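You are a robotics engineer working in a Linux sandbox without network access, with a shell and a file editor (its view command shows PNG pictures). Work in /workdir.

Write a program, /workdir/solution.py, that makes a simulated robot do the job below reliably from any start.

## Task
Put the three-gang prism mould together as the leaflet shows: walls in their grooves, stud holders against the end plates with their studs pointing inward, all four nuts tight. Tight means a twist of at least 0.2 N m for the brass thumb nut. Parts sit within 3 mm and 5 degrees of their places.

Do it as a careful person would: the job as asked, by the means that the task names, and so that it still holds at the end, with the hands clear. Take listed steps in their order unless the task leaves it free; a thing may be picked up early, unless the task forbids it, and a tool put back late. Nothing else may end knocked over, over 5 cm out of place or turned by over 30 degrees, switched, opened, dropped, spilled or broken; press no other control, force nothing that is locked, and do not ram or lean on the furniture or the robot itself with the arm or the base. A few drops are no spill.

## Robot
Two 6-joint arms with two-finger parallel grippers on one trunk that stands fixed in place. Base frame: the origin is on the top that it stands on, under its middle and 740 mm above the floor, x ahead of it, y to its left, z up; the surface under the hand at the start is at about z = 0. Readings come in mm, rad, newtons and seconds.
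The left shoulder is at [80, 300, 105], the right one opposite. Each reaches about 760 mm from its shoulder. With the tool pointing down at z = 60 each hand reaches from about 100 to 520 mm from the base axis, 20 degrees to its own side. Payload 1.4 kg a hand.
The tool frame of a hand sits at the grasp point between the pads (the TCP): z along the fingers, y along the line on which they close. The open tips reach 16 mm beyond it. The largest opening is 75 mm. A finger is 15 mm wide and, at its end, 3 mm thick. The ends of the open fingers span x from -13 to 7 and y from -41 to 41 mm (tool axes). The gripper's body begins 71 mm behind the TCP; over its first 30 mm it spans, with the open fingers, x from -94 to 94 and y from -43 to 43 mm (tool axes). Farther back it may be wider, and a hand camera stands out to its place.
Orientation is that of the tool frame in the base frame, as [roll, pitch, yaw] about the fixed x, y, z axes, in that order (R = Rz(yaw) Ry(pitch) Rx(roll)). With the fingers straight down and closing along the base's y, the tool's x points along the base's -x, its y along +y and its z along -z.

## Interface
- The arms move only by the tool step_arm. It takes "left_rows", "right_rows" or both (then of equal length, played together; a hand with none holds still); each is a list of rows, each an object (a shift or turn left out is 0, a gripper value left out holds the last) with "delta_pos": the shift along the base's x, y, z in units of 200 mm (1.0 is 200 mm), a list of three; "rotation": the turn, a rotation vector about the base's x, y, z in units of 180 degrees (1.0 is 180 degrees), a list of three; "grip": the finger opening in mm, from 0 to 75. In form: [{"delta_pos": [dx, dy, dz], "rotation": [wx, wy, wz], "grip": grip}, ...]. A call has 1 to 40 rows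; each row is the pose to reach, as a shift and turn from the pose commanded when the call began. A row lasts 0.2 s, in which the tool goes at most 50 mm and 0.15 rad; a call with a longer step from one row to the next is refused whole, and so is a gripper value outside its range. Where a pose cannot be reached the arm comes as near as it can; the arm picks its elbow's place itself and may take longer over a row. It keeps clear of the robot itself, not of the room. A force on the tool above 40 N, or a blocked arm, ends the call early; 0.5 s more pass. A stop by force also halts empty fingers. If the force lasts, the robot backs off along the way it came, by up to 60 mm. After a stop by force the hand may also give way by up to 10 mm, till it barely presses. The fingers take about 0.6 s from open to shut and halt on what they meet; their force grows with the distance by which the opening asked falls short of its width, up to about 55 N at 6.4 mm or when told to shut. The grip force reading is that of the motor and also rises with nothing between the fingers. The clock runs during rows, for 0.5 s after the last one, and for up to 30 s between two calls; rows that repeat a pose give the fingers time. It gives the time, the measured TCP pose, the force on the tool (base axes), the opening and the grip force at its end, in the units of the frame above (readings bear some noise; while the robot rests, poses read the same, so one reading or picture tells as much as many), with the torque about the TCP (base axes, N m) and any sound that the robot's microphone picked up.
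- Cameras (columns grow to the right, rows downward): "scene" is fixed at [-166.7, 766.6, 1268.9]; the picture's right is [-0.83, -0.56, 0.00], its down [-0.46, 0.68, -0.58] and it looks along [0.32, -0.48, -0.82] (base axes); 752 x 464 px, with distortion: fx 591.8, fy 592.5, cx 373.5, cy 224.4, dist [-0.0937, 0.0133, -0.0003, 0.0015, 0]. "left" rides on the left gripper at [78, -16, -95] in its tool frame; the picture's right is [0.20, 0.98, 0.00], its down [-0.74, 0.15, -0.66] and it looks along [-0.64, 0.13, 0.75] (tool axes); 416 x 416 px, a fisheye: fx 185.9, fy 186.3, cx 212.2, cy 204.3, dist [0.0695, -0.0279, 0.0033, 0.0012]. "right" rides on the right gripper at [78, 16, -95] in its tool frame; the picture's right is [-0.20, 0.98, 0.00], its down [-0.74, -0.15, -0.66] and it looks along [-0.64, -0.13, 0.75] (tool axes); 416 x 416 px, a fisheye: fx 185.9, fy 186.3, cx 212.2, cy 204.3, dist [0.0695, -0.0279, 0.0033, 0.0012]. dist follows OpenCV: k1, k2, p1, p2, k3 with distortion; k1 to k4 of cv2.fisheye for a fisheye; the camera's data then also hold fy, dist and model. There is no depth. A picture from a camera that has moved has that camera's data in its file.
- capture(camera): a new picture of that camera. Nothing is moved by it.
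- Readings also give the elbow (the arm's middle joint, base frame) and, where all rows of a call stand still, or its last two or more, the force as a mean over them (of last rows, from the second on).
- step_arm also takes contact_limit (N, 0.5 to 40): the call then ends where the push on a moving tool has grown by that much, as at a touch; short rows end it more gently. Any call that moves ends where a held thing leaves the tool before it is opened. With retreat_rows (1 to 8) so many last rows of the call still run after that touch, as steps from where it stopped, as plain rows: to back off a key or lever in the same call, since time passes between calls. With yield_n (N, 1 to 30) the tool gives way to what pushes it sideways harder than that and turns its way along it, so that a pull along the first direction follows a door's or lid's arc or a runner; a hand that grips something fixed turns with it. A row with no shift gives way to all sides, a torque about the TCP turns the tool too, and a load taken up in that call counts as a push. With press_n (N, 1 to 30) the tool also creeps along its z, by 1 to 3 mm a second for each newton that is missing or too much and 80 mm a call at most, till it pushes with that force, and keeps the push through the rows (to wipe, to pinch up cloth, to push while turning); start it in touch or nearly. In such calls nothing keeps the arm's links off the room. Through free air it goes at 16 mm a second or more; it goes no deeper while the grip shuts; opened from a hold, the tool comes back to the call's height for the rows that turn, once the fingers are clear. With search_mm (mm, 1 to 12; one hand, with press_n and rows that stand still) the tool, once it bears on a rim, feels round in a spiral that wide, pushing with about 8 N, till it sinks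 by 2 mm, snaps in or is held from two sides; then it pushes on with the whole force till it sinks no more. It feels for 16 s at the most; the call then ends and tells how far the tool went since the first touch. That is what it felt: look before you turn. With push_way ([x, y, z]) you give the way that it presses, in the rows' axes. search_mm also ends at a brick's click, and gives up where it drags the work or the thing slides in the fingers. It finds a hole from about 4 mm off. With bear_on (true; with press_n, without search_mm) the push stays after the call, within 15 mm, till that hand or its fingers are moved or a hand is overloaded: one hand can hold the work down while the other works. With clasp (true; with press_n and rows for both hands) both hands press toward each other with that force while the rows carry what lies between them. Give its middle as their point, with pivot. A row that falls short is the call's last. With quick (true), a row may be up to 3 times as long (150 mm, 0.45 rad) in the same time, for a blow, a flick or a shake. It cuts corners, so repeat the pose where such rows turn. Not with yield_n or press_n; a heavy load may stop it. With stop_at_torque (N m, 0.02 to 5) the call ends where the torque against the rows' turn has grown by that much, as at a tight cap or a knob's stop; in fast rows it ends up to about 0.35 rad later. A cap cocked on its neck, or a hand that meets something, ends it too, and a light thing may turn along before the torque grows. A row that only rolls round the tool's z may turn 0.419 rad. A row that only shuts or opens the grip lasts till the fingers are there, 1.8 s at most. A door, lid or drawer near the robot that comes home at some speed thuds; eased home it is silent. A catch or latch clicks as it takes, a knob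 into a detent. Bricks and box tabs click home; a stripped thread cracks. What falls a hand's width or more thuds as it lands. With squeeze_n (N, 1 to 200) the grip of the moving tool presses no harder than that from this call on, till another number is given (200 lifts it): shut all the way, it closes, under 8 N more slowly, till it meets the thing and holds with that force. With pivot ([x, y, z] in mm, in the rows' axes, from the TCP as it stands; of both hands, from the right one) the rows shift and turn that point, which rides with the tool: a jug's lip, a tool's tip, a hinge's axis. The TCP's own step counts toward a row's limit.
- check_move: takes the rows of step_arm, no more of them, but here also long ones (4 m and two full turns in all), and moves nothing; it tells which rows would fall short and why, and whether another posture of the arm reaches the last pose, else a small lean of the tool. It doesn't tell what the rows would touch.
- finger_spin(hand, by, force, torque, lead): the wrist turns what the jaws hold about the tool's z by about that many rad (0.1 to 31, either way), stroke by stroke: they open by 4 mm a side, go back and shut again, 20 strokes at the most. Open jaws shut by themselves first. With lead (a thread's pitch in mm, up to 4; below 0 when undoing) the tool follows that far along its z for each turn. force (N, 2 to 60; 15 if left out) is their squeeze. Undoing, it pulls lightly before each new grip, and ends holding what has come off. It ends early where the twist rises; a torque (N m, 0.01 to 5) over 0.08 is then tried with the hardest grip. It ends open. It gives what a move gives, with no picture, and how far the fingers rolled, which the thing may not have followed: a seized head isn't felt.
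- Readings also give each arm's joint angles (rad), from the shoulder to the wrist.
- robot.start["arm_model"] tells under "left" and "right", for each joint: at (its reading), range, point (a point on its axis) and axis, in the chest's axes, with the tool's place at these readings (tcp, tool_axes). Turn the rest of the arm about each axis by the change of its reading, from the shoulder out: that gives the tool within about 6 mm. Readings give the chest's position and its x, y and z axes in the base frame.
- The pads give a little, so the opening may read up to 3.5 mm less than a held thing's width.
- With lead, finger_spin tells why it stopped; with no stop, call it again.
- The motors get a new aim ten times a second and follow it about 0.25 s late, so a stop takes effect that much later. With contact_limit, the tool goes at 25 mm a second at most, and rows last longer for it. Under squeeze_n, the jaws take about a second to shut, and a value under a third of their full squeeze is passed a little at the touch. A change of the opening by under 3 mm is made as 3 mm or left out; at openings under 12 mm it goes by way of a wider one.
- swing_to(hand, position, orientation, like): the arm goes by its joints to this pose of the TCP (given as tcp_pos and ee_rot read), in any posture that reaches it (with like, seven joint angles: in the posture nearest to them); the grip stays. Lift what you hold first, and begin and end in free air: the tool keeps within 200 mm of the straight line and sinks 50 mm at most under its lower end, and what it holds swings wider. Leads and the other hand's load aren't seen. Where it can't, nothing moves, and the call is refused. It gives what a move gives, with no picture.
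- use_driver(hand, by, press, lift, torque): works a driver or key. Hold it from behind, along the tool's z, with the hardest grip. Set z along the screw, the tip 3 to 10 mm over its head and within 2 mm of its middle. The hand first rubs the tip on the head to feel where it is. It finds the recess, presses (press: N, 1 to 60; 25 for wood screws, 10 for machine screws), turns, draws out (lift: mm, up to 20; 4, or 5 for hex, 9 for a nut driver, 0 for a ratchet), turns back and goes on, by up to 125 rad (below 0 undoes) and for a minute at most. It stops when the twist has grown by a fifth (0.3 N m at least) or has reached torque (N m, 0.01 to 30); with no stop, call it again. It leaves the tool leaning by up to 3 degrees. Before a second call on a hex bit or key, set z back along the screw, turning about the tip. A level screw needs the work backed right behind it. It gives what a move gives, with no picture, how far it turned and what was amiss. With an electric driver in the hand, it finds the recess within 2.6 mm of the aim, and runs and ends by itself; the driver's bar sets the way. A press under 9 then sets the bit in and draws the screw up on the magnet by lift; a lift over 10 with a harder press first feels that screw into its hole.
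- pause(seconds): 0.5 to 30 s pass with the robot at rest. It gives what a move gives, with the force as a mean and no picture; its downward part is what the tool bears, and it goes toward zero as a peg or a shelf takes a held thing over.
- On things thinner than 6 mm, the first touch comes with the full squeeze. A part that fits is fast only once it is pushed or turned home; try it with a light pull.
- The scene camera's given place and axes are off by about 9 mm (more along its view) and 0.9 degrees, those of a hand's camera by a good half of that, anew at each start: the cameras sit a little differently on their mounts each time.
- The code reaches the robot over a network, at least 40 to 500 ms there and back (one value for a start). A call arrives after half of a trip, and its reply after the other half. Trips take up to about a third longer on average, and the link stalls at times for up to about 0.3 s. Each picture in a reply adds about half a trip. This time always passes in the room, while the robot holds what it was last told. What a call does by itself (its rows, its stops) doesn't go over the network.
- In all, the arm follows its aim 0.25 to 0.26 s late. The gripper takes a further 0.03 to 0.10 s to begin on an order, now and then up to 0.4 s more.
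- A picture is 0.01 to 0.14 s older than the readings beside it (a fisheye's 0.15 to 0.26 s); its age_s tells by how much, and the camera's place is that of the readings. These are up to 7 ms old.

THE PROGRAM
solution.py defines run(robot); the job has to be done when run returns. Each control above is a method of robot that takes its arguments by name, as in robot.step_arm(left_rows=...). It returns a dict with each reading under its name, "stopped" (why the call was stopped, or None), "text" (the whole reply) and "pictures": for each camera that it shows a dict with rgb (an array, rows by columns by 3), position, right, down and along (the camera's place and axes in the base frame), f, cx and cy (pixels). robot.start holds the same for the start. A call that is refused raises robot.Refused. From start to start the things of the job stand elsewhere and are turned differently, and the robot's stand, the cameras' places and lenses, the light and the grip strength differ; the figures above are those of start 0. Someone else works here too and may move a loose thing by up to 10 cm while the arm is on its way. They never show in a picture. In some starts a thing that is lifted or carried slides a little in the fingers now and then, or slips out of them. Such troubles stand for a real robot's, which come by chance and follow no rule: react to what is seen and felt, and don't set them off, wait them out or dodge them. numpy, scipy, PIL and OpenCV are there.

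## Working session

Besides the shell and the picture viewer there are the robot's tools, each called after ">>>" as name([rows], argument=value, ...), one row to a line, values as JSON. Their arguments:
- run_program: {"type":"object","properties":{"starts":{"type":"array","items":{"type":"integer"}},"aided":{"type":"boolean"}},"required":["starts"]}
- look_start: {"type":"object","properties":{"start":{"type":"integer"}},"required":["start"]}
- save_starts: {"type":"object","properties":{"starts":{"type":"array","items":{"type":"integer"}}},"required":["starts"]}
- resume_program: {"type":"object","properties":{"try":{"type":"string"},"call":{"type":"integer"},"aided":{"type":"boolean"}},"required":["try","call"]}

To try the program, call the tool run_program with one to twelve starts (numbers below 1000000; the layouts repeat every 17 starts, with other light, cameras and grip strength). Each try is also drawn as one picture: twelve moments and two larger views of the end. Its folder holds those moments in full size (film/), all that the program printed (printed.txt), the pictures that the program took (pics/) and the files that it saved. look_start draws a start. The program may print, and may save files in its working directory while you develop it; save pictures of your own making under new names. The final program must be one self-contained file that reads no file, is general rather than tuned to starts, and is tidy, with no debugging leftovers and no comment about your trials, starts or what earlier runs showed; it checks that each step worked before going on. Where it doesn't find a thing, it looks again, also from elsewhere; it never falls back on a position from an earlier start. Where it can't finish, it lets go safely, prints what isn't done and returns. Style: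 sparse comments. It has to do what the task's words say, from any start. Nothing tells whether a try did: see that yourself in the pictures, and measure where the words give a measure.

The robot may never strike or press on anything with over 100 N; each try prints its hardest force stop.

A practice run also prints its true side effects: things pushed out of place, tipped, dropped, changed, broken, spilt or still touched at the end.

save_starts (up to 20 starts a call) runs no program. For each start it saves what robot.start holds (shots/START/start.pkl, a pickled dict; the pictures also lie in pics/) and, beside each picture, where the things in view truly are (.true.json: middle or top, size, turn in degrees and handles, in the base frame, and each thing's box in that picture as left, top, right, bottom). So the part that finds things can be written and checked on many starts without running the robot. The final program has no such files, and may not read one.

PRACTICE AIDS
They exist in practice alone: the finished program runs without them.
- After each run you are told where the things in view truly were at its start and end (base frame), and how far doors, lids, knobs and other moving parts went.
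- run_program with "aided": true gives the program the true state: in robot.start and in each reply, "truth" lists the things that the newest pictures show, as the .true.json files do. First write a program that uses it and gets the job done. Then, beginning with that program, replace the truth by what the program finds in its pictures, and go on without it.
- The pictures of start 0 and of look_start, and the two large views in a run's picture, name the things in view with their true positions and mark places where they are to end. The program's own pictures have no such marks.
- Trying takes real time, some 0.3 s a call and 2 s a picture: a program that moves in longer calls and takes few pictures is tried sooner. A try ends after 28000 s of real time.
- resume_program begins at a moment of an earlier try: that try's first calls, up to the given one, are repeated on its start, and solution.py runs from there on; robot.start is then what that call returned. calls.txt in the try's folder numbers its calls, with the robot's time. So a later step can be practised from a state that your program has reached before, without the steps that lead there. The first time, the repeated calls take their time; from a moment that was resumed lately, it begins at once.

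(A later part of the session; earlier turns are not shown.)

```bash
cd /workdir; cat src/d_arm.py src/e_plan.py
```

```text
# ---------------------------------------------------------------- one arm

DOWN = np.diag([-1.0, 1.0, -1.0])
STIFFNESS = np.array([80.0, 80.0, 80.0, 10.0, 10.0, 10.0])
FRICTION = np.array([6, 11, 10, 7, 7, 7]) / 1000
# Joint offsets (rad), give of the four loaded joints (rad per N m) and shift of the arm's foot (mm).
ERROR_MEAN = np.r_[np.zeros(6), 0.0015, 0.008, 0.011, 0.015, np.zeros(3)]
ERROR_SPREAD = np.r_[0.02, 0.02, 0.03, 0.045, 0.035, 0.035, 0.002, 0.004, 0.008, 0.01, 8, 5, 6]
PARKING = 0.7
MAST = np.array([[(-45, -45, 0), (45, 45, 900)]], float)
# The room round the arms' feet and behind the mast that the robot keeps its hands out of.
GUARDED = np.array([box for y in (-300, 300) for box in ([(0, y - 60, 0), (120, y + 60, 150)], [(16, y - 118, 0), (104, y + 118, 58)])]
                   + [[(-600, -100, 0), (-110, 100, 900)]], float)
PARKED_ARM = np.array([[(-240, -68, 140), (195, 68, 460)], [(-110, -68, 0), (60, 68, 140)]], float)


class Trouble(Exception):
    """A step did not work out."""


class Blocked(Trouble):
    """A move was not begun, for want of room."""


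def camera_mount(name):
    side = 1 if name == "right" else -1
    along = unit(np.array([-0.643, -0.133 * side, 0.7545]))
    right = np.array([-0.203 * side, 0.979, 0])
    right = unit(right - along * (along @ right))
    return frame((78, 16 * side, -95), np.stack([right, np.cross(along, right), along], 1))


class Arm:
    """Moves an arm by its joints, and corrects its readings by a model of its errors that pictures teach."""

    def __init__(self, robot, name):
        self.robot, self.name = robot, name
        self.side = 1 if name == "left" else -1
        chest = frame(robot.start["chest position"], np.array(robot.start["chest axes"], float).T)
        self.chain = Chain(robot.start["arm_model"][name], chest)
        self.error = ERROR_MEAN.copy()
        self.mount = camera_mount(name)
        self.take(None, None)
        self.view = None
        self.opening = 75.0
        foot = self.chain.point[0] * (1, 1, 0)
        self.home = self.chain.inverse(frame(foot, Z * self.side * PARKING) @ frame((138, 0, 180), rot(-0.55 * Y) @ DOWN))[0]
        self.fence = [(PARKED_ARM, frame(foot * (1, -1, 0), -Z * self.side * PARKING)), (MAST, np.eye(4))]
        self.keep_out = [self.fence[0], (GUARDED, np.eye(4))]
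        self.parked, self.adrift = True, False
        self.note(robot.start)
        self.aim = self.q.copy()

    def note(self, reply):
        read = lambda key: reply[self.name + key]
        pose = frame(read("_tcp_pos"), Rotation.from_euler("xyz", read("_ee_rot")).as_matrix())
        q = np.array(read("_joint angles"), float)[self.chain.used]
        trust = np.repeat((0.0007 / 0.15, 0.0007 / 0.001), 3)
        J = trust[:, None] * self.chain.jacobian(q)
        self.q = q + np.linalg.solve(J.T @ J + np.eye(6), J.T @ (trust * gap(self.chain.forward(q), pose)))
        self.width, self.force = read("_gripper_width"), np.array(read("_contact_force"), float)
        self.reply = reply

    def call(self, control, **arguments):
        try:
            self.note(getattr(self.robot, control)(**arguments))
        except self.robot.Refused as refusal:
            raise Trouble("the %s arm refused a move (%s)" % (self.name, refusal))

    def torques(self, q, own=True):
        """Gravity's torque on each joint (N m) from the load and, if asked, the arm's own weight."""
        points, axes = self.chain.joints(q)
        tool = self.chain.forward(q)
        weights = [(apply(tool, self.load[1]), self.load[0], 6)]
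        if own:
            weights += [(points[..., 1:3, :].mean(-2), 1.2, 2), (points[..., 2:4, :].mean(-2), 1.0, 3), (points[..., 3, :], 0.45, 4),
                        (apply(tool, (-44, 0, -166)), 0.4, 5), (apply(tool, (-35, 0, -100)), 0.9, 6)]
        return sum(np.sum(axes * np.cross(at[..., None, :] - points, -0.00981 * mass * Z), -1) * (np.arange(6) < borne)
                   for at, mass, borne in weights)

    def bend(self, q):
        return self.error[:6] + np.r_[0, self.error[6:10], 0] * self.torques(q)

    def pose(self, q=None):
        """Where the tool truly is at these readings of the joints."""
        q = self.q if q is None else q
        return shifted(self.chain.forward(q + self.bend(q)), self.error[10:])

    def error_slope(self, q):
        J = self.chain.jacobian(q + self.bend(q))
        return np.hstack([J, (J * self.torques(q))[:, 1:5], np.eye(6)[:, :3]])

    def solve(self, T):
        """Joint readings for a batch of tool poses, and the room (rad) that is left to the joints' stops."""
        true, stretch, _ = self.chain.inverse(shifted(T, -self.error[10:]))
        q = true - self.bend(true - self.bend(true))
        low, high = self.chain.range.T
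        low = np.maximum(low, np.where(np.arange(6) == 2, self.chain.straight + 0.2, low))
        room = np.minimum(q - low, high - q).min(-1)
        return q, np.where(stretch > 1, room, stretch / 200 - 0.2)

    def posture(self, T):
        """Joint readings for a tool pose, which must be in reach or no farther out of it than the hand is now."""
        q, room = self.solve(T)
        if room < min(self.solve(self.pose())[1], 0) - 0.03:
            raise Blocked("a place is out of the %s arm's reach" % self.name)
        return q

    def hover(self, T, spare):
        """Joint readings for a tool pose, or for one so much higher if that is in reach."""
        q, room = self.solve(shifted(T, Z * spare))
        return q if room > 0.02 else self.posture(T)

    def stretched(self, q):
        """From 0 to 1, how near the arm is to full stretch, where it moves and feels least well."""
        return ramp(q[..., 2] - self.chain.straight, 0.85, 0.4)

    def bones(self, q):
        """Points along the turntable, the upper arm, the forearm (eight each) and the wrist."""
        points = np.moveaxis(self.chain.joints(q)[0] + self.error[10:], -2, 0)
        return np.concatenate([np.linspace(a, b, n, axis=-2) for a, b, n in zip(points, points[1:], (8, 8, 8, 3))], -2)

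    def body(self):
        """Balls that cover the arm and its hand."""
        bones, hand = self.bones(self.q), hand_balls(self.name, self.opening)
        return np.vstack([bones, apply(self.pose(), hand[:, :3])]), np.r_[np.full(len(bones), 48), hand[:, 3] + 6]

    def elbow_room(self, q):
        """For each posture, the least gap of the arm to the other arm, the mast and the partition, and of the hand to its own arm."""
        bones, hand = self.bones(q), hand_balls(self.name, self.opening)[-22:]
        own = np.linalg.norm(apply(self.pose(q), hand[:, :3])[:, :, None] - bones[:, None, 4:15], axis=-1) - hand[:, 3:] - 42
        return np.minimum(clearance(bones[:, 8:], 40, self.fence), own.min((1, 2)))

    def aim_for(self, q):
        """The command under which the joints come to these readings with the load."""
        return q - self.torques(q, own=False) / STIFFNESS

    def drag(self, q):
        """How far the joints trail their command by friction."""
        return FRICTION + 0.15 * np.abs(self.aim_for(q) - q)

    def strides(self, path):
        """The length of each step of a path: its shift in mm, or a like measure of its turn."""
        steps = np.diff(self.chain.forward(path), axis=0)
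        return np.maximum(np.linalg.norm(steps[:, :3, 3], axis=1), 219 * np.linalg.norm(steps[:, :3, :3], axis=(1, 2)))

    def play(self, aims, grip=None, **options):
        """Commands these joint angles, one to a row, and one opening or one for each row; False if the arm fell short or met the torque it was to stop at."""
        knots = np.vstack([self.aim, np.clip(np.atleast_2d(aims), *(self.chain.range + (0.01, -0.01)).T)])
        counts = 1 + (self.strides(knots) / (128 if options.get("quick") else 43)).astype(int)
        aims = np.vstack([np.linspace(a, b, count + 1)[1:] for a, b, count in zip(knots, knots[1:], counts)])
        while len(aims):
            start = self.chain.forward(self.aim)
            steps = np.array([gap(start, T) for T in self.chain.forward(aims[:40])])
            for step, before in zip(steps[1:, 3:], steps[:, 3:]):
                step -= 2 * np.pi * unit(step) * (np.linalg.norm(step - before) > np.pi)
            rows = [dict(delta_pos=list(d[:3] / 200), rotation=list(d[3:] / np.pi)) for d in steps]
            for row, opening in zip(rows, () if grip is None else np.atleast_1d(grip)):
                row["grip"] = self.opening = float(opening)
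            self.call("step_arm", **{self.name + "_rows": rows}, **options)
            self.aim, aims = aims[len(steps) - 1], aims[len(steps):]
            stopped = self.reply["stopped"]
            if stopped or "out of reach" in self.reply["text"]:
                self.anchor(self.aim_for(self.q))
                if stopped and "stop_at_torque" not in options:
                    raise Trouble(stopped)
                return False
        if self.adrift:
            self.anchor(self.aim)
        return True

    def glide(self, aims, speed=200.0, rest=0, **options):
        """Commands a path through these joint angles that starts and ends gently (speed in mm/s)."""
        knots = np.vstack([self.aim, aims])
        t = np.linspace(0, len(knots) - 1, 20 * len(knots))
        path = np.stack([np.interp(t, np.arange(len(knots)), column) for column in knots.T], 1)
        length = np.r_[0, np.cumsum(self.strides(path) + 1e-9)]
        count = int(np.ceil(length[-1] / (0.2 * speed))) + (2 if length[-1] > 0.2 * speed else 0)
        pace = np.minimum(1, np.minimum(np.arange(count) + 0.6, np.arange(count)[::-1] + 0.6) / 2)
        marks = np.cumsum(pace) / pace.sum() * length[-1]
        rows = np.stack([np.interp(marks, length, column) for column in path.T], 1)
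        return self.play(np.vstack([rows] + [rows[-1]] * rest), **options)

    def follow(self, tools, speed):
        """Takes the tool on from the first of these poses through the others, leading each joint by its friction."""
        path = np.array([self.posture(T) for T in tools])
        self.glide((self.aim_for(path) + 0.9 * self.drag(path) * np.sign(np.gradient(path, axis=0)))[1:], speed, rest=1)

    def anchor(self, aim):
        """Gives an absolute command, after a call that has moved the command by itself; if that is refused, it is tried after the next move."""
        aim = np.clip(aim, *(self.chain.range + (0.01, -0.01)).T)
        T = self.chain.forward(aim)
        try:
            self.call("swing_to", hand=self.name, position=list(T[:3, 3]), like=list(self.reply[self.name + "_joint angles"]),
                      orientation=list(Rotation.from_matrix(T[:3, :3]).as_euler("xyz")))
            self.aim, self.adrift = aim, False
        except Trouble:
            self.aim, self.adrift = self.q, True

    def press(self, aims, force):
        """Commands these joint angles while pushing down, and then rests on what it has met."""
        self.play(aims, press_n=force, push_way=[0, 0, -1])
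        self.anchor(self.q)

    def grip(self, opening, squeeze=200):
        self.play([self.aim] * np.size(opening), opening, squeeze_n=squeeze)

    def take(self, part, held):
        """Notes what the hand carries, and its pose in the tool's frame."""
        self.part, self.held, self.taken = part, held, held
        self.load = (KINDS[part.kind].mass, apply(held, middle_of(part.kind))) if part else (0.0, np.zeros(3))

    def look(self):
        view = View(self.robot.capture(camera=self.name)["pictures"][self.name])
        view.pose = self.pose() @ self.mount
        mask_hand(view, self.mount, self.width)
        self.view = view
        return view


# ---------------------------------------------------------------- room to move, grasps

def hand_balls(name, opening):
    """Centres and radii of balls that cover the hand, in the tool's frame."""
    levels = [(16.5, -5, 2.3), (11, -10, 3.3), (5, -16, 4.4), (-3, -23, 5.8), (-11, -30, 7.3), (-20, -38, 11), (-30, -46, 15),
              (-40, -55, 19), (-50, -64, 23)]
    finger = [(x, t, z) for z, far, thick in levels for x in np.linspace(far, 6.4, int((6.4 - far) / 7) + 2) for t in (0, thick)]
    balls = [np.c_[finger_points(finger, side, opening), np.zeros(len(finger))] for side in (-1, 1)]
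    y = camera_mount(name)[1, 3]
    body = [(x, y, z, 10) for x, z in ((-56, -53), (-68, -53.5), (-82, -58)) for y in range(-30, 31, 12)]
    body += [(x, y, -74, 18) for x in (-82, -60, -38, -14) for y in (-33, -11, 11, 33)]
    body += [(80, y, -100, 28), (50, 0.7 * y, -115, 18), (20, 0.4 * y, -125, 18), (-44, 0, -110, 42), (-44, 0, -155, 42), (-44, 0, -205, 62)]
    return np.vstack(balls + [body])


def part_balls(kind, radius):
    """Balls of this radius over a part's boxes."""
    grids = [np.stack(np.meshgrid(*[np.linspace(a, b, int((b - a) / 13) + 2) for a, b in box.T]), -1).reshape(-1, 3)
             for box in SHAPES[kind].boxes]
    points = np.vstack(grids)
    return np.c_[points, np.full(len(points), radius)]


def clearance(centres, radii, obstacles, floor=True):
    """For each set of balls in a batch, the least distance (up to 30 mm) to the table and the obstacles."""
    least = np.minimum((centres[..., 2] - radii).min(-1), 30) if floor else np.full(centres.shape[:-2], 30.0)
    flat, radii = centres.reshape(-1, 3), np.broadcast_to(radii, centres.shape[:-1]).ravel()
    owner = np.repeat(np.arange(least.size), centres.shape[-2])
    least = np.array(least).ravel()
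    low, high = flat.min(0) - 95, flat.max(0) + 95
    for boxes, T in obstacles:
        corners = apply(T, boxes.mean((0, 1))) + np.outer((-1, 1), np.abs(T[:3, :3]) @ np.ptp(boxes, axis=(0, 1)))
        if (corners[0] > high).any() or (corners[1] < low).any():
            continue
        local = apply(inv(T), flat)
        outside = np.maximum(boxes[:, 0].min(0) - local, local - boxes[:, 1].max(0)).max(1)
        near = np.flatnonzero(outside - radii < least[owner])
        d = np.maximum(boxes[:, 0] - local[near, None], local[near, None] - boxes[:, 1])
        distance = np.linalg.norm(np.maximum(d, 0), axis=-1) + np.minimum(d.max(-1), 0)
        np.minimum.at(least, owner[near], distance.min(1) - radii[near])
    return least.reshape(centres.shape[:-2])


def room_for(balls, poses, obstacles, floor=True):
    return clearance(apply(poses, balls[:, :3]), balls[:, 3], obstacles, floor)


def grasps(eye, tips, tilts, shifts=(0,), yaws=(0,)):
    """Tool poses that close along an upright part's y, with the fingertips at these heights and the camera above eye, and their costs."""
    corners = finger_points(FINGER_OUTLINE[1:4] + [(6.4, 0, 16.4)], 1, 0)
    poses, costs = [], []
    for tip, yaw, tilt, shift in product(tips, yaws, tilts, shifts):
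        R = rot(Y * tilt * DEG) @ DOWN
        pad = R @ (0, 0, 6 if tip < 15 else 11)
        poses.append(frame(turn=Z * yaw * DEG) @ frame((shift - pad[0], 0, tip - (corners @ R.T)[:, 2].min()), R))
        costs.append((tilt / 20) ** 2 + abs(shift) / 8 + (tip - tips[0]) / 6)
    sighted = apply(np.array(poses), camera_mount("left")[:3, 3])[:, 2] > eye
    return np.array(poses)[sighted], np.array(costs)[sighted]


def laid(kind, turn):
    """A part's pose when it is turned by so many degrees from upright and rests with its middle over the origin."""
    R = rot(turn * DEG)
    return frame(-Z * ((corners_of(kind) - middle_of(kind)) @ R[2]).min(), R) @ frame(-middle_of(kind))


ON_BACK = laid("holder", 90 * X)
ON_STUD = frame((0, 4, 0), -48 * DEG * X) @ frame((0, -4, 0))
# The ways in which a part that has fallen over is put down on its way back to upright.
LYING = dict({kind: [laid(kind, 90 * Y)] for kind in ("end", "wall", "bar", "nut")}, holder=[ON_BACK, ON_STUD])
# How far the hand keeps back from a part that stands on end, before and after it holds it.
BACK = 50


def on_end(kind, pose):
    return np.ptp(corners_of(kind) @ pose[2, :3]) > 150


def long_grasps(kind, rolls, gap, *layout):
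    """Grasps of a long part that lies rolled by these angles, which leave at least this gap between it and the hand's body."""
    poses, costs = grasps(*layout)
    poses, costs = np.concatenate([inv(laid(kind, roll * X)) @ poses for roll in rolls]), np.tile(costs, len(rolls))
    body = hand_balls("left", 0)
    clear = room_for(body[body[:, 3] > 0], poses, [(SHAPES[kind].boxes, np.eye(4))], False) > gap
    return poses[clear], costs[clear]


def bay_grasps(tip):
    """Grasps of a holder by its faces, with the fingers midway between the walls of a bay."""
    poses, costs = grasps(75, (tip,), TILTS, yaws=(0, 180))
    corners = finger_points(FINGER_OUTLINE, 1, 0)
    outline = apply(poses, np.linspace(corners[:-1], corners[1:], 30).reshape(-1, 3))
    across = np.ma.masked_where(outline[..., 2] > HEIGHT + 2.5, outline[..., 0])
    poses[:, 0, 3] -= (across.min(1) + across.max(1)) / 2
    narrow = np.array(across.max(1) - across.min(1) < 31 + (29 - tip) / 4)
    return poses[narrow], costs[narrow]


def stud_grasps():
    """Grasps of a holder that lies on its back."""
    poses, costs = grasps(0, (10.5, 16), (-48, -26, -20, 0, 20, 26, 44), yaws=(90, 270))
    poses = inv(ON_BACK) @ poses
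    return poses[poses[:, 2, 2] < 0.01], costs[poses[:, 2, 2] < 0.01]


def side_grasps():
    """Grasps from above of a nut that lies on its rim."""
    poses, costs = grasps(0, (4,), (-15, 0, 15), yaws=(0, 180))
    return frame(2.5 * Z) @ inv(LYING["nut"][0]) @ poses, costs


class Kind:
    """How a kind of part is handled: its name, its mass (kg), how deep it goes into its seat, the turns (degrees) that leave it
    looking the same, and sets of grasps with their widths: first those that seat it, then those that only fetch it."""

    def __init__(self, name, mass, depth, turns, *holds):
        self.name, self.mass, self.depth = name, mass, depth
        self.turns = np.array([np.eye(3)] + [rot(v * DEG) for v in turns])
        columns = [(poses, costs, np.full(len(costs), width), np.full(len(costs), i == 0)) for i, (width, poses, costs) in enumerate(holds)]
        self.grasps, self.costs, self.widths, self.seating = map(np.concatenate, zip(*columns))
        self.costs = np.where(self.seating, self.costs, 6 + self.costs / 2)


TILTS = range(-42, 43, 6)
FLIPS = (180 * X, 180 * Y, 180 * Z)
STANDING = (76, (12, 21), TILTS, (0, -9, 9, -18, 18))
FALLEN = (46, (2.5,), range(-24, 25, 6), (0, -8, 8), (0, 180))
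KINDS = dict(end=Kind("end plate", 0.70, 58, [180 * Y], (14, *long_grasps("end", [0], 1.5, *STANDING, (0, 180))),
                      (40, *long_grasps("end", (90, -90), 10, *FALLEN))),
             wall=Kind("wall", 0.57, 40, FLIPS, (10, *long_grasps("wall", [0], 1.5, *STANDING)), (40, *long_grasps("wall", [90], 10, *FALLEN))),
             holder=Kind("stud holder", 0.11, 40, (90 * Y, 180 * Y, 270 * Y), (8, *bay_grasps(29)), (6, *stud_grasps()),
                         (8, *grasps(0, (27,), (-48, 18, 24, 30, 36, 42), (0, -6, 6), (0, 180))),
                         (39, *grasps(0, (20, 26), range(-36, 49, 12), (0, 4), (90, 270))), (39, *grasps(0, (20, 26), (-54, -66, -78), (-8,), (90, 270)))),
             bar=Kind("clamp bar", 0.40, 18, FLIPS, (30, *grasps(*FALLEN[:4])), (10, *long_grasps("bar", [90], 10, 46, (8,), *FALLEN[2:]))),
             nut=Kind("thumb nut", 0.07, 8, [a * Z for a in range(10, 360, 10)], (26, *grasps(30, (4,), range(-48, 49, 6))),
                      (26, *grasps(30, (10.5,), range(-36, -5, 6), (0, 3, 6))), (26, *grasps(0, (8,), (42, -48), (5.5, -7.5))),
                      (26, *side_grasps())))
# Grasps anywhere along a long part, which do for dragging it.
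TOWS = {kind: long_grasps(kind, [0], 1.5, 30, tips, range(-60, 61, 6), (0, -40, 40, -60, 60, -76, 76), (0, 180))
        for kind, tips in dict(end=(14, 24), wall=(14, 24), bar=(2.5,)).items()}


def twins(kind, pose):
    """The poses that look the same as this one and stand as nearly upright as any of them."""
    poses = np.array([pose @ frame(middle_of(kind), R) @ frame(-middle_of(kind)) for R in KINDS[kind].turns])
    return poses[poses[:, 2, 2] > poses[:, 2, 2].max() - 0.1]


def off_table(kind, rest):
    """Which grasps keep the hand off the table while the part lies in this way."""
    return room_for(hand_balls("left", 30), rest @ KINDS[kind].grasps, []) > 1.2


def seats(kind):
    """The places of a kind of part, in the base plate's frame."""
    if kind == "end":
        return [flat_pose(s * STUD_X, 0, PLATE, s * np.pi / 2) for s in (1, -1)]
    if kind == "wall":
        return [flat_pose(0, y, PLATE, 0) for y in GROOVES]
    if kind == "holder":
        return [flat_pose(s * (STUD_X - 11), y, PLATE, s * np.pi / 2) for s in (1, -1) for y in BAYS]
    if kind == "bar":
        return [flat_pose(s * STUD_X, 0, PLATE + HEIGHT, np.pi / 2) for s in (1, -1)]
    return [flat_pose(x, y, PLATE + HEIGHT + BAR, 0) for x in (STUD_X, -STUD_X) for y in (STUD_Y, -STUD_Y)]


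def hold_costs(arm, tools, obstacles, lift, opening, strain=5, tall=False):
    """How awkward each of these tool poses is, also when lifted or drawn back from a tall part; infinite where it cannot be taken."""
    stack = np.stack([tools, shifted(tools, Z * lift)] + [shifted(tools @ frame(-BACK * Z), 12 * Z)] * bool(tall))
    q, room = arm.solve(stack)
    costs = np.where(room.min(0) > 0.05, 0.1 / np.maximum(room.min(0), 0.05), np.inf) + 4 * ramp(-arm.side * q[0, ..., 0], 1.1, 1.45)
    costs += strain * arm.stretched(q).max(0)
    opening = np.broadcast_to(opening, costs.shape)
    for width in np.unique(opening) if obstacles is not None else ():
        good = np.isfinite(costs) & (opening == width)
        if good.any():
            clear = room_for(hand_balls(arm.name, width), stack[:, good], obstacles + arm.keep_out).min(0)
            clear = np.minimum(clear, arm.elbow_room(q[2 if tall else 0, good]) + 6)
            costs[good] += np.where(clear > 1.2, (100 if tall else 3) / np.maximum(clear, 1.2), np.inf)
    return costs
```

```bash
cd /workdir; cat src/f_bench.py
```

```text
# ---------------------------------------------------------------- the bench: what stands where, and how to get about

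class Part:
    def __init__(self, kind, pose):
        self.kind, self.pose, self.shape = kind, pose, SHAPES[kind]
        self.seat, self.handled, self.fast = None, False, False


POSTS = np.array([*MAST] + [box for y in (-300, 300) for box in (
    [(20, y - 45, 0), (110, y + 45, 150)], [(22, y - 102, 0), (98, y + 102, 20)])], float)
PARTITION = np.array([[(-900, 85, 0), (900, 300, 900)]], float)
ARM_SLACK = prior((2, 2, 1.5), 0.6)


def slab(height):
    return np.array([[(-200, -900, 0), (1000, 900, height)]], float), np.eye(4)


class Bench:
    def __init__(self, robot):
        self.robot = robot
        self.arms = [Arm(robot, "left"), Arm(robot, "right")]
        self.parts = []
        self.base = self.leaflet = self.top = None
        self.sightings, self.views = [], []
        self.fixtures = [(POSTS, np.eye(4))]
        self.unseen = [slab(50)]
        self.hints, self.ghosts = [], []
        self.upset, self.setbacks = False, 0
        self.rng = np.random.default_rng(0)

    def obstacles(self, *skip):
        return self.fixtures + self.unseen + [(p.shape.boxes, p.pose) for p in self.parts if p not in skip]

    def scenery(self, *skip):
        return [(p.shape, p.pose) for p in self.parts if p not in skip]

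    def mould(self):
        return [self.base] + [p for p in self.parts if p.seat is not None]

    def look(self, arm=None):
        """A picture from a hand's camera or the scene's, with a mask of what the robot leaves open."""
        view = arm.look() if arm else View(self.robot.capture(camera="scene")["pictures"]["scene"])
        view.open = view.clear.copy()
        for other in self.arms:
            if other.part:
                other.part.pose = other.pose() @ other.held
            centres, radii = other.body()
            count = 16 if other is arm else None
            blot(view, view.open, centres[:count], radii[:count])
        return view

    def balls(self, arm):
        balls = hand_balls(arm.name, arm.opening)
        if arm.part:
            held = part_balls(arm.part.kind, 0)
            balls = np.vstack([balls, np.c_[apply(arm.held, held[:, :3]), held[:, 3]]])
        return balls

    def raised(self, arm, q, height):
        """A posture with the tool straight above where it is, or else with the arm lifted from the shoulder."""
        T = arm.pose(q)
        rise = max(0.0, height - T[2, 3])
        up, room = arm.solve(shifted(T, Z * rise))
        return up if room > 0.05 else q + np.eye(6)[1] * rise / arm.chain.jacobian(q)[2, 1]

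    def travel(self, arm, goal, speed=200.0):
        """Takes the hand to these joint readings on a way that keeps clear of everything."""
        for other in self.arms:
            if other is not arm and not other.parked:
                self.park(other)
        self.route(arm, goal, speed)

    def ways(self, arm, start, goal):
        """Lists of postures that lead to the goal: the plainest first, and then random detours."""
        yield [start, goal]
        for pull, height in ((0, 100), (0, 130), (0, 170), (0.5, 130), (1, 130)):
            ups = [self.raised(arm, q, height) for q in (start, goal)]
            pulled = [q + pull * (arm.home - q) * (0, 1, 1, 1, 0, 0) for q in ups]
            yield [start, ups[0]] + (pulled if pull else []) + [ups[1], goal]
        ups = np.array([self.raised(arm, q, 100) for q in (start, goal)])
        vias = ups + self.rng.random((400, 2, 1)) * (ups[::-1] - ups) / 2 + self.rng.normal(0, 0.25, (400, 2, 6))
        vias = vias[((arm.solve(arm.pose(vias))[1] > 0.1) & (arm.pose(vias)[..., 2, 3] > 110)).all(1)]
        for first, second in vias[:40]:
            yield [start, ups[0], first, second, ups[1], goal]

    def route(self, arm, goal, speed=200.0):
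        start, balls, obstacles = arm.q, self.balls(arm), self.obstacles(arm.part) + arm.keep_out
        room = lambda q: np.minimum(room_for(balls, arm.pose(q), obstacles), arm.elbow_room(q) + 18)
        ends = room(np.array([start, goal]))
        best = (-np.inf, None)
        for number, way in enumerate(self.ways(arm, start, goal)):
            path = np.vstack([np.linspace(a, b, 2 + int(np.abs(b - a).max() / 0.04)) for a, b in zip(way, way[1:])])
            poses = arm.pose(path)
            away = [np.linalg.norm(apply(poses, balls[::9, :3]) - apply(poses[i], balls[::9, :3]), axis=-1).max(-1) for i in (0, -1)]
            need = np.minimum(18, np.minimum(*[end - 1.5 + 0.15 * d for end, d in zip(ends, away)]))
            best = max(best, ((room(path) - need).min(), way), key=lambda entry: entry[0])
            if best[0] > (0 if number < 5 else -4):
                break
        log("route", arm.name, len(best[1]), best[0], number)  # dbg
        if best[0] < -8:
            raise Blocked("there is no free way for the %s hand" % arm.name)
        arm.parked = False
        way = [q for q, before in zip(best[1][1:], best[1]) if np.abs(q - before).max() > 1e-3]
        for q in way:
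            lead = arm.drag(q) * np.sign(q - arm.q) * (np.abs(q - arm.q) > 0.002)
            arm.glide(arm.aim_for(q) + lead, speed, rest=int(q is way[-1]))

    def park(self, arm):
        self.route(arm, arm.home)
        arm.parked = True

    def viewpoints(self, arm, target, distances, count, margin=29):
        """Random postures, clear of everything, in which the hand's camera has the target well in view."""
        rng, foot = self.rng, arm.chain.point[0]
        heading = np.arctan2(*(target - foot)[1::-1])
        R = (axis_turns(Z, heading) @ axis_turns(Y, rng.uniform(-0.75, 0.2, count)) @ axis_turns(X, rng.normal(0, 0.2, count))
             @ axis_turns(Z, rng.uniform(-1.8, 1.8, count)) @ DOWN)
        ray = unit(np.c_[rng.normal(0, 0.15, count), rng.uniform(-0.75, -0.2, count), np.ones(count)])
        sight = apply(arm.mount, ray * rng.uniform(*distances, (count, 1)))
        tools = np.tile(np.eye(4), (count, 1, 1))
        tools[:, :3, :3], tools[:, :3, 3] = R, target - (R @ sight[..., None])[..., 0]
        q, room = arm.solve(tools)
        good = np.flatnonzero(room > 0.12)
        if len(good):
            room = room_for(self.balls(arm), tools[good], self.obstacles(arm.part) + arm.keep_out)
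            good = good[(room >= margin) & (arm.elbow_room(q[good]) > 15)]
        return q[good], tools[good]

    def in_view(self, arm, tools, points):
        """Which points the hand's camera would show from each of these poses of the tool."""
        eyes = tools @ arm.mount
        return arm.view.shows(arm.view.project((points - eyes[:, None, :3, 3]) @ eyes[:, :3, :3]), arm.view.clear)

    def visit(self, arm, postures):
        """Goes to the first of these postures that has a free way to it, and gives its number."""
        for i, posture in enumerate(postures[:6]):
            try:
                self.travel(arm, posture)
                return i
            except Blocked:
                continue

    def overlook(self, arm, points, distances):
        """A picture from high over the middle of these points that shows them, or None."""
        middle = points.mean(0)
        postures, tools = self.viewpoints(arm, middle, distances, 2500)
        aside = np.linalg.norm(((tools @ arm.mount)[:, :3, 3] - middle)[:, :2], axis=1)
        if self.visit(arm, postures[np.argsort(aside / 500 - self.in_view(arm, tools, points).mean(1))]) is not None:
            return self.look(arm)

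    # ------------------------------------------------------------ calibration

    def find_mount(self, arm):
        """Where the camera sits on the hand, from the outline of the open fingers."""
        nominal = camera_mount(arm.name)
        view = View(self.robot.capture(camera=arm.name)["pictures"][arm.name])
        view.pose = nominal
        spread = joined(prior(3.5, 0.3), np.r_[6 * nominal[:3, 2], 0, 0, 0][:, None])
        for widen in (1, 2):
            fit = Fit([view], [(finger_shape(arm.width), np.eye(4))], spread * np.repeat((widen, 1), 3)[:, None], (0, 0, 0), seek=8)
            log("mount", arm.name, fit.nudge[:3], fit.support)  # dbg
            if fit.support > 0.85:
                arm.mount, arm.view = inv(fit.moved(np.eye(4))) @ nominal, view
                mask_hand(view, arm.mount, arm.width)
                return True
        return False

    def sight_base(self, arm, spread):
        view, tool = self.look(arm), arm.pose()
        fit = Fit([view], [(self.base.shape, self.base.pose)], spread, tool[:3, 3], self.scenery(self.base), seek=5)
        show("calib", view, fit)  # dbg
        if fit.support > 0.7 and fit.seen > 50:
            self.note_base(arm, view, fit.moved(self.base.pose), 3 * np.linalg.inv(fit.info + np.linalg.inv(4 * spread @ spread.T)))

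    def note_base(self, arm, view, seen, noise):
        slack = arm.chain.jacobian(arm.q) * (0.0015, 0.0015, 0.002, 0.004, 0.004, 0.004)
        noise = noise + slack @ slack.T + prior(0.3, 0.1) ** 2
        self.sightings.append((arm, arm.q, inv(seen) @ arm.pose(), np.linalg.inv(np.linalg.cholesky(noise))))
        self.views.append(view)
        self.adjust()

    def adjust(self):
        """The arms' errors and the base plate's place that best explain all sightings of the plate."""
        spread = np.r_[ERROR_SPREAD, ERROR_SPREAD, 30, 30, 0.1]
        mean = np.r_[ERROR_MEAN, ERROR_MEAN, self.base.pose[:2, 3], yaw_of(self.base.pose)]
        state = np.r_[self.arms[0].error, self.arms[1].error, mean[26:]]
        for _ in range(3):
            rows, misses = [np.diag(1 / spread)], [(mean - state) / spread]
            for arm, q, tool, whiten in self.sightings:
                T = self.base.pose @ tool
                miss = whiten @ gap(arm.pose(q), T)
                slope = np.zeros((6, 29))
                first = 13 * self.arms.index(arm)
                slope[:, first:first + 13] = arm.error_slope(q)
                slope[:, 26:] = -about(np.eye(6)[:, [0, 1, 5]], self.base.pose[:3, 3], T[:3, 3])
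                trust = 1 / np.sqrt(1 + miss @ miss / 30) if len(self.sightings) > 3 else 1
                rows.append(trust * whiten @ slope)
                misses.append(trust * miss)
            state = state + np.linalg.lstsq(np.vstack(rows) * spread, np.concatenate(misses), rcond=None)[0] * spread
            self.arms[0].error, self.arms[1].error = state[:13], state[13:26]
            self.base.pose = flat_pose(state[26], state[27], 0, state[28])
        for view, (arm, _, tool, _) in zip(self.views, self.sightings):
            view.pose = self.base.pose @ tool @ arm.mount
        log("adjust", np.array([np.linalg.norm(m) for m in misses[1:]]).round(1))  # dbg

    def calibrate(self, arm, wanted=8):
        """Looks at the base plate from postures that tell most about the arm's errors."""
        known = np.eye(13)
        for attempt in range(2 * wanted):
            done = sum(s[0] is arm for s in self.sightings)
            if done >= wanted:
                break
            postures, tools = self.viewpoints(arm, self.base.pose[:3, 3], (190, 300) if done else (260, 340), 600)
            shown = self.in_view(arm, tools, apply(self.base.pose, self.base.shape.samples[::9, 0] * (1.15, 1.15, 1))).mean(1)
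            postures = postures[np.argsort(-shown)[:max(3, len(shown) * (done + 1) // (done + 4))]]
            postures = self.rng.permutation(postures)[:60]
            slopes = np.array([np.linalg.solve(prior(1, 0.3), arm.error_slope(q)) * ERROR_SPREAD for q in postures])
            order = np.argsort([0.3 * np.abs(q - arm.q).max() - np.linalg.slogdet(known + s.T @ s)[1] for q, s in zip(postures, slopes)])
            taken = self.visit(arm, postures[order])
            if taken is not None:
                known += slopes[order[taken]].T @ slopes[order[taken]]
                self.sight_base(arm, prior(14, 2.5) if done < 2 else prior(6, 1.8) if done < 4 else prior(3, 1))
        log("error", arm.name, arm.error[:10] * 1000, arm.error[10:], self.base.pose[:2, 3], yaw_of(self.base.pose) / DEG)  # dbg
        if sum(s[0] is arm for s in self.sightings) < wanted / 2:
            raise Trouble("the %s hand's camera does not make out the base plate" % arm.name)
```

```bash
cd /workdir; cat src/fa_survey.py
```

```text
# ---------------------------------------------------------------- finding the parts

class Survey(Bench):
    def put_leaflet(self, pose):
        """Notes the leaflet, and the partition that stands behind it."""
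        self.leaflet = Part("leaflet", pose)
        self.parts = [p for p in self.parts if p.kind != "leaflet"] + [self.leaflet]
        self.fixtures[1:] = [(PARTITION, flat_pose(pose[0, 3], pose[1, 3], 0, yaw_of(pose)))]
        for arm in self.arms:
            arm.fence[2:] = self.fixtures[1:]

    def fold_up(self):
        """Draws both arms in and finds where their cameras sit."""
        for arm in self.arms:
            self.route(arm, np.r_[arm.q[0], arm.home[1:]])
            found = self.find_mount(arm)
            for pan in (0.5, -0.4, 1):
                if not found:
                    self.route(arm, arm.home * (pan, 1, 1, 1, 1, 1))
                    found = self.find_mount(arm)
            self.park(arm)
            if not found:
                raise Trouble("the %s hand's camera does not make out its fingers" % arm.name)

    def overview(self):
        """Notes the leaflet from the scene camera's pictures, and gives the likely poses of the base plate."""
        found = dict(leaflet=[], base=[])
        for pan in (1, -0.7, 0.2):
            for arm in self.arms:
                self.route(arm, arm.home * (pan, 1, 1, 1, 1, 1))
            view = self.look()
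            for kind, entries in found.items():
                for _, T in Hunt(view, kind, lambda _: 0, self.rng).run(view.open, count=5000)[:5]:
                    fit = Fit([view], [(SHAPES[kind], T)], prior((12, 12, 4), (1, 1, 3)), T[:3, 3])
                    entries.append((fit.merit * min(fit.seen / 60, 1), fit.moved(T)))
                entries.sort(key=lambda entry: -entry[0])
                log(kind, [(round(s, 2), *T[:2, 3].round()) for s, T in entries[:4]])  # dbg
            show("first", view, parts=[(SHAPES[k], e[0][1]) for k, e in found.items()])  # dbg
            if all(entries and entries[0][0] > 0.45 for entries in found.values()):
                break
        for arm in self.arms:
            self.park(arm)
        if not found["leaflet"]:
            raise Trouble("the leaflet is not to be seen")
        self.put_leaflet(found["leaflet"][0][1])
        ahead = apply(self.fixtures[1][1], (0, -215, 0))
        return [T for _, T in found["base"] if np.linalg.norm(T[:3, 3] - ahead) < 200][:2]

    def find_base(self, guesses):
        """Finds the base plate before the leaflet with a hand's camera, while that is not yet calibrated."""
        for attempt in range(6):
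            target = guesses[0][:3, 3] if guesses and attempt < 4 else apply(self.fixtures[1][1], (0, -215, 0))
            arm = sorted(self.arms, key=lambda arm: -arm.side * target[1])[attempt % 2]
            view = self.overlook(arm, target + 170 * axis_turns(Z, np.arange(24) * np.pi / 12) @ X, (270, 350))
            tool = arm.pose()[:3, 3]
            if not view:
                continue
            near = view.open - blot(view, view.open.copy(), target[None], 110)
            tries = [(T, prior(10, 2.5)) for _, T in Hunt(view, "base", lambda _: -20, self.rng).run(near, 1, (25, 0.04, 0.04))[:3]]
            tries += [(T, joined(about(prior(8, 2.5), tool, T[:3, 3]), prior((14, 14, 0), (0, 0, 2)))) for T in guesses]
            fits = [(Fit([view], [(SHAPES["base"], T)], spread, T[:3, 3], seek=5), T) for T, spread in tries]
            fit, T = max(fits, key=lambda entry: entry[0].merit * min(entry[0].seen, 100), default=(None, None))
            log("base", [(round(f.support, 2), round(f.seen), *f.moved(T)[:3, 3].round()) for f, T in fits])  # dbg
            show("first", view, fit)  # dbg
            if fit and fit.support > 0.75 and fit.seen > 60:
                T = fit.moved(T) @ frame(turn=Z * np.pi * (T[1, 0] < 0))
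                self.base = Part("base", flat_pose(T[0, 3], T[1, 3], 0, yaw_of(T)))
                self.parts.append(self.base)
                self.note_base(arm, view, T, prior(3, 0.7) ** 2)
                return
        raise Trouble("the base plate is not to be seen")

    def get_bearings(self):
        """Finds the leaflet and the base plate, and calibrates both arms on the plate."""
        self.parts, self.sightings, self.views = [], [], []
        guesses = self.overview()
        self.unseen = [slab(50), (SHAPES["leaflet"].boxes + [[(-25, 0, 0), (25, 25, 25)]], self.leaflet.pose)]
        self.find_base(guesses)
        for arm in sorted(self.arms, key=lambda arm: arm.parked):
            self.calibrate(arm)
        offsets = [(self.base.pose - T)[:3, 3] * (1, 1, 0) for T in guesses if np.linalg.norm((self.base.pose - T)[:2, 3]) < 60]
        T = shifted(self.leaflet.pose, offsets[0] if offsets else 0)
        fit = Fit(self.best_views("leaflet", T, self.views), [(SHAPES["leaflet"], T)], prior((10, 10, 2), (1, 0.5, 2)), T[:3, 3], self.scenery(self.leaflet))
        log("leaflet", T[:3, 3], fit.nudge, fit.support, fit.seen)  # dbg
        self.put_leaflet(fit.moved(T) if fit.support > 0.5 else T)

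    # ------------------------------------------------------------ where to look

    def find_edges(self, views):
        """Notes the bench top's frame and how far it reaches to the sides and the front, from where the views show its colour."""
        grid = np.array([(x, y, 0.0) for x in range(-840, 841, 12) for y in range(-560, 441, 12)])
        middle = self.fixtures[1][1] @ frame((0, -300, 0))
        votes, weights = np.full(len(grid), 0.001), np.full(len(grid), 0.005)
        for view in views:
            P = apply(inv(view.pose) @ middle, grid)
            uv = view.project(P)
            weight = view.shows(uv, view.open) * (P[:, 2] > 0) * (300 / np.linalg.norm(P, axis=1)) ** 4
            votes += weight * (1 - 2 * np.maximum(sample(view.colour("steel"), uv), sample(view.colour("blue"), uv)))
            weights += weight
        options = []
        for yaw in np.arange(-12, 13) * DEG:
            x, y, _ = (grid @ rot(Z * yaw)).T
            sums = [np.bincount((out[band] / 12).astype(int), (votes / weights)[band]).cumsum() for out, band in (
                (-x, (x < 0) & (abs(y) < 320)), (x, (x > 0) & (abs(y) < 320)), (-y, (y < 0) & (abs(x) < 480)))]
            step = sum(np.take(s, s.argmax() + np.array([-3, 0, 3]), mode="clip") @ (-1, 2, -1) for s in sums)
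            options.append((step, yaw, [12 * s.argmax() + 12 for s in sums]))
        _, yaw, (left, right, front) = max(options)
        self.top = middle @ frame(turn=Z * yaw), np.array([(-max(left, 450), -max(front, 300)), (max(right, 450), 370)])
        log("bench", yaw / DEG, left, right, front)  # dbg

    def on_bench(self, points, margin=0):
        local, (low, high) = apply(inv(self.top[0]), points)[..., :2], self.top[1]
        return ((local > low + margin) & (local < high - margin)).all(-1)

    def table(self):
        """Points over the bench top that nothing fixed covers."""
        points = np.array([(x, y, 20.0) for x in range(-140, 900, 40) for y in range(-760, 761, 40)])
        points = points[self.on_bench(points, 20)]
        return points[clearance(points[:, None], np.zeros(1), self.fixtures + [(self.leaflet.shape.boxes, self.leaflet.pose)], False) > 15]

    def covered(self, view, eyes, points, mask):
        """How well a camera like the view's, at each of these poses, shows each point within a mask."""
        P = (points - eyes[:, None, :3, 3]) @ eyes[:, :3, :3]
        distance = np.linalg.norm(P, axis=-1)
        steep = (eyes[:, None, 2, 3] - points[:, 2]) / distance
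        return (view.shows(view.project(P), mask) * ramp(distance, 520, 340) * ramp(steep, 0.45, 0.7)
                * ramp(P[..., 2] / distance, 0.42, 0.68))

    def shown(self, view, points, *skip):
        return self.covered(view, view.pose[None], points, view.open)[0] * ~hidden(points, view, self.scenery(*skip))

    def best_views(self, kind, T, views, count=3):
        points = apply(T, corners_of(kind))
        worth = [self.shown(v, points, self.leaflet).mean() / np.linalg.norm(v.pose[:3, 3] - T[:3, 3]) for v in views]
        return [views[i] for i in np.argsort(worth)[::-1][:count] if worth[i] >= 0.3 * max(worth)]

    def explore(self, points, views, least):
        """Adds the picture that does most to show each of these points twice with its surroundings, if one is worth taking."""
        inner = lambda mask: cv2.erode(mask, cv2.getStructuringElement(cv2.MORPH_ELLIPSE, (31, 31)))
        shown = [self.covered(view, view.pose[None], points, inner(view.open))[0] for view in views]
        wanted = np.clip(1 - 0.65 * sum(shown, np.zeros(len(points))), 0, 1)
        options = []
        for arm in [arm for arm in self.arms if arm.part] or self.arms:
            mine = wanted * (np.linalg.norm(points - arm.chain.point[0], axis=1) < 850)
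            for target in points[self.rng.choice(len(points), 10, p=mine / mine.sum())] if mine.sum() > 0.1 else []:
                postures, tools = self.viewpoints(arm, target, (230, 430), 80)
                if len(postures):
                    gain = np.minimum(0.65 * self.covered(arm.view, tools @ arm.mount, points, inner(arm.view.clear)), wanted).sum(1)
                    gain *= (0.75 if arm.parked else 1) / (1 + 0.1 * np.abs(postures - arm.q).max(1))
                    options.append((gain.max(), arm, postures[gain.argmax()]))
        for gain, arm, posture in sorted(options, key=lambda entry: -entry[0])[:5]:
            if gain > least and self.visit(arm, [posture]) is not None:
                views.append(self.look(arm))
                log("explore", gain, wanted.sum())  # dbg
                show("survey", views[-1])  # dbg
                return True
        return False

    # ------------------------------------------------------------ what the pictures show

    def floor(self, places):
        """The height of what lies under these places: the table, the rack or the mould."""
        height = np.zeros(len(places))
        for part in self.mould() + [p for p in self.parts if p.kind == "rack"]:
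            size = part.shape.boxes[0, 1]
            inside = (np.abs(apply(inv(part.pose), np.c_[places, height])[:, :2]) < size[:2]).all(1)
            height[inside] = np.maximum(height[inside], part.pose[2, 3] + size[2])
        return height

    def fresh(self, view, kind, loose):
        """The pixels that show the bench, less those that known things of this kind's colour take up."""
        h, w = view.mask.shape
        eye, grid = view.pose[:3, 3], np.stack(np.meshgrid(np.arange(2, w, 4), np.arange(2, h, 4)), -1)
        rays = view.rays(grid.reshape(-1, 2)) @ view.pose[:3, :3].T
        ground = eye + rays * (-eye[2] / np.minimum(rays[:, 2:], -0.01))
        free = self.on_bench(ground, -20) & (rays[:, 2] < -0.3)
        known = [p for p in self.parts if p is self.leaflet or COLOURS[p.kind] == COLOURS[kind] and not (loose and p is self.base)]
        for boxes, T in self.fixtures[:1] + [(p.shape.boxes, p.pose) for p in known]:
            free[free] = ~blocked(apply(inv(T), ground[free]), apply(inv(T), eye), boxes + [[-4] * 3, [4] * 3])
        return view.open * cv2.resize(free.reshape(grid.shape[:2]).astype(np.uint8), (w, h), interpolation=cv2.INTER_NEAREST)

    def rested(self, kind, T, within=6):
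        """The pose near this one in which the part rests on what is under it, and level if it is so within these degrees."""
        middle, R = apply(T, middle_of(kind)), T[:3, :3]
        ups = [R @ rot(-X * rest * DEG) @ up for rest in RESTS[kind] for up in (Z, -Z)] + [R @ X, -R @ X]
        up = max(ups, key=lambda up: up[2])
        if up[2] > np.cos(within * DEG):
            R = rot(unit(np.cross(up, Z)) * np.arccos(min(up[2], 1))) @ R
        points = (part_balls(kind, 0)[:, :3] - middle_of(kind)) @ R.T
        floors = np.zeros(len(points)) if kind == "rack" else self.floor(middle[:2] + points[:, :2])
        heights = np.r_[np.unique(floors) - points[:, 2].min(), (floors - points[:, 2]).max()]
        middle[2] = heights[np.argmin(np.abs(heights - middle[2]))]
        return frame(middle, R) @ frame(-middle_of(kind))

    def weigh(self, kind, T, views, others, lean=1.0):
        """How well the views bear out a part near this pose, how much of it they show, and its pose."""
        shape, centre = SHAPES[kind], apply(T, middle_of(kind))
        spread = prior((5, 5, 3.5), (lean, lean, max(lean, 250 / np.ptp(shape.boxes[..., 0]))))
        rows = []
        for view in views:
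            fit = Fit([view], [(shape, T)], spread, centre, others, seek=2)
            pose = fit.moved(T)
            merit = fit.merit * ramp(share(view, COLOURS[kind], tinted(kind, pose), others), 0.1, 0.6)
            if kind == "holder":
                stud = apply(pose, np.linspace((0, 8, 19.5), (0, 16, 19.5), 6))
                merit *= ramp(share(view, "steel", stud, others + [(BARE_HOLDER, pose)], 0.3), -0.6, 0.4)
            if fit.seen > 10:
                rows.append((merit, fit.seen, fit.nudge))
        if not rows:
            return 0.0, 0.0, T
        merit, seen, nudges = map(np.array, zip(*rows))
        nudge = np.average(nudges, 0, seen * np.maximum(merit, 0.01) ** 3)
        result = merit @ seen / seen.sum(), seen.sum(), nudged(frame(centre), nudge) @ frame(-centre) @ T
        if lean > 1 and result[0] > 0.4:
            level = self.rested(kind, result[2], 50)
            if np.linalg.norm(gap(level, result[2])[3:]) > 6 * DEG:
                return max(result, self.weigh(kind, level, views, others), key=lambda entry: entry[0])
        return result

    def overlaps(self, kind, T):
        things = [(p.shape.boxes, p.pose) for p in self.parts if p.kind not in ("rack", "base") or kind == "rack"]
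        core = np.c_[middle_of(kind) + 0.6 * (part_balls(kind, 0)[:, :3] - middle_of(kind)), part_balls(kind, 0)[:, 3]]
        return room_for(core, T[None], things + self.fixtures[:1], False)[0] < -1

    def missing(self, *kinds):
        return sum(COUNTS[kind] - sum(p.kind == kind for p in self.parts) for kind in kinds or KINDS)

    def candidates(self, views, kinds, loose):
        """Unlike poses, the likeliest first, in which these views may show the missing parts."""
        pool, kept = [], []
        for view, kind in product(views, [kind for kind in kinds if self.missing(kind)]):
            hunt, fresh = Hunt(view, kind, (lambda _: 0) if kind == "rack" else self.floor, self.rng), self.fresh(view, kind, loose)
            found = hunt.run(fresh, 3, (6, 0.1, 0.25), 5000) if loose else hunt.run(fresh)
            pool += [(score, kind, T) for score, T in found if score > 0.35]
        for _, kind, T in sorted(pool, key=lambda entry: -entry[0]):
            marks = np.r_[apply(T, middle_of(kind)), 30 * np.abs(T[:3, :2]).ravel()]
            if not any(k == kind and np.abs(marks - m).max() < 5 for k, m in kept):
                kept.append((kind, marks))
                if self.missing(kind) and not self.overlaps(kind, T):
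                    yield kind, T

    def find_rack(self, views):
        results = [self.weigh(kind, T, self.best_views(kind, T, views), self.scenery())
                   for kind, T in islice(self.candidates(views, ["rack"], False), 8)]
        merit, _, T = max(results, key=lambda entry: entry[0], default=(0, 0, None))
        log("rack", sorted(round(r[0], 2) for r in results))  # dbg
        if merit > 0.3:
            self.parts.append(Part("rack", self.rested("rack", T)))

    def detect(self, views, loose=False, fresh=0):
        """Adds the missing parts that these views, or the last so many, show, the plainest first; loose ones may lie in any way."""
        doubtful = []
        for kind, T in islice(self.candidates(views[-fresh:], KINDS, loose), 20 if fresh else 80):
            shown, lean = self.best_views(kind, T, views), 4.0 if loose or kind == "holder" else 1.0
            results = [self.weigh(k, pose, shown, self.scenery(), lean) + (k,) for k, pose in rivals(kind, T)]
            merit, seen, T, kind = max(results, key=lambda entry: entry[0])
            merit = merit * ramp(seen, 15, 25 if kind in ("nut", "holder") else 70) - 0.2 * (apply(T, middle_of(kind))[2] > PLATE + HEIGHT)
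            if merit > 0.7:
                self.admit(kind, T)
            elif merit > 0.55 and all(np.linalg.norm(T[:3, 3] - place) > 30 for place in self.ghosts):
                doubtful.append((min(merit, self.weigh(kind, self.rested(kind, T), shown, self.scenery(), lean)[0]), kind, T))
            log("weighed", kind, [round(r[0], 2) for r in results], seen, T[:3, 3].round(), round(yaw_of(T) / DEG), T[2, :3]) if merit > 0.55 else 0  # dbg
        for merit, kind, T in sorted(doubtful, key=lambda entry: -entry[0]):
            if merit > 0.55:
                self.admit(kind, T)

    def admit(self, kind, T):
        """Adds a part at the resting pose near this one, if it can be there."""
        pose = self.rested(kind, T)
        middle = apply(pose, middle_of(kind))
        beside = room_for(part_balls(kind, 0), pose[None], [(self.leaflet.shape.boxes, self.leaflet.pose)], False)[0]
        on_plate = (np.abs(apply(inv(self.base.pose), middle)[:2]) < (145, 120)).all()
        expected = COLOURS[kind] != "steel" or not on_plate or any(np.linalg.norm(hint - middle) < 150 for hint in self.hints)
        if expected and self.missing(kind) and not self.overlaps(kind, pose) and self.on_bench(middle, 12) and beside > 3 and abs(pose[2, 3] - T[2, 3]) < 12:
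            self.parts.append(Part(kind, pose))
            log("found", kind, pose[:3, 3].round())  # dbg

    def survey(self, views):
        """Looks all over the bench for the rack and the parts."""
        self.unseen = [slab(50)]
        for _ in range(20):
            self.find_edges(self.views + views)
            if not self.explore(self.table(), views, 3.5):
                break
        if self.missing("rack"):
            self.find_rack(views)
        self.detect(views)
        self.detect(views, True)
        self.search()

    def search(self):
        """Looks for missing parts, first where they were last known to be."""
        table = self.table()
        areas = [table[np.linalg.norm((table - hint)[:, :2], axis=1) < radius] for radius in (90, 180) for hint in self.hints]
        self.unseen, taken = [slab(80)], []
        for points in areas + [table]:
            views = []
            while self.missing() and len(points) and len(views) < 20 and self.explore(points, views, 0.006 * len(points) + 0.7):
                taken.append(views[-1])
                if self.missing("rack") and self.missing("holder"):
                    self.find_rack(taken)
                self.detect(taken, fresh=1)
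                self.detect(taken, True, fresh=1)
        self.unseen, self.hints = [], []

    def lose(self, part):
        log("LOST", part.kind, part.pose[:3, 3])  # dbg
        self.parts.remove(part)
        self.hints.append(part.pose[:3, 3])
        if not part.handled:
            self.ghosts.append(part.pose[:3, 3])

    def review(self, view, place, target=None):
        """Brings the loose things round a place up to date from a view; False if one is gone or is not as it was taken to be."""
        same = True
        loose = [p for p in self.parts if p.kind in COUNTS and p.seat is None and all(p is not arm.part for arm in self.arms)]
        for part in sorted(loose, key=lambda p: (p is target, p.kind != "rack")):
            away = clearance(place[None, None], np.zeros(1) + 150, [(part.shape.boxes, part.pose)], False)[0] + 150
            shown = self.shown(view, apply(part.pose, corners_of(part.kind) * (0.9, 0.9, 1)), part).mean()
            if part is not target and (away > 160 or shown < 0.35):
                continue
            lean = 4.0 if part.kind == "holder" else 1.0 if abs(part.pose[2, 2]) > 0.999 else 3.0
            looks = [(k, T) for k, T in rivals(part.kind, part.pose) if k == part.kind][:2 if part is target else 1]
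            results = [self.weigh(k, T, [view], self.scenery(part), lean) for k, T in looks]
            flipped = len(results) > 1 and results[1][0] > results[0][0] + 0.06
            merit, seen, T = results[int(flipped)]
            show("review " + part.kind, view, parts=[(part.shape, T)]) if part is target and merit < 0.6 else 0  # dbg
            log("review", part.kind, part is target, shown, [round(r[0], 2) for r in results], seen, gap(part.pose, T)[:3])  # dbg
            if merit > (0.35 if part.kind == "rack" else 0.45) and (away < 100 or part is target):
                part.pose, same = self.rested(part.kind, T), same and not flipped
            elif part is target or merit < 0.15 and shown > 0.6 and part.kind != "rack":
                self.lose(part)
                same = False
        return same
```

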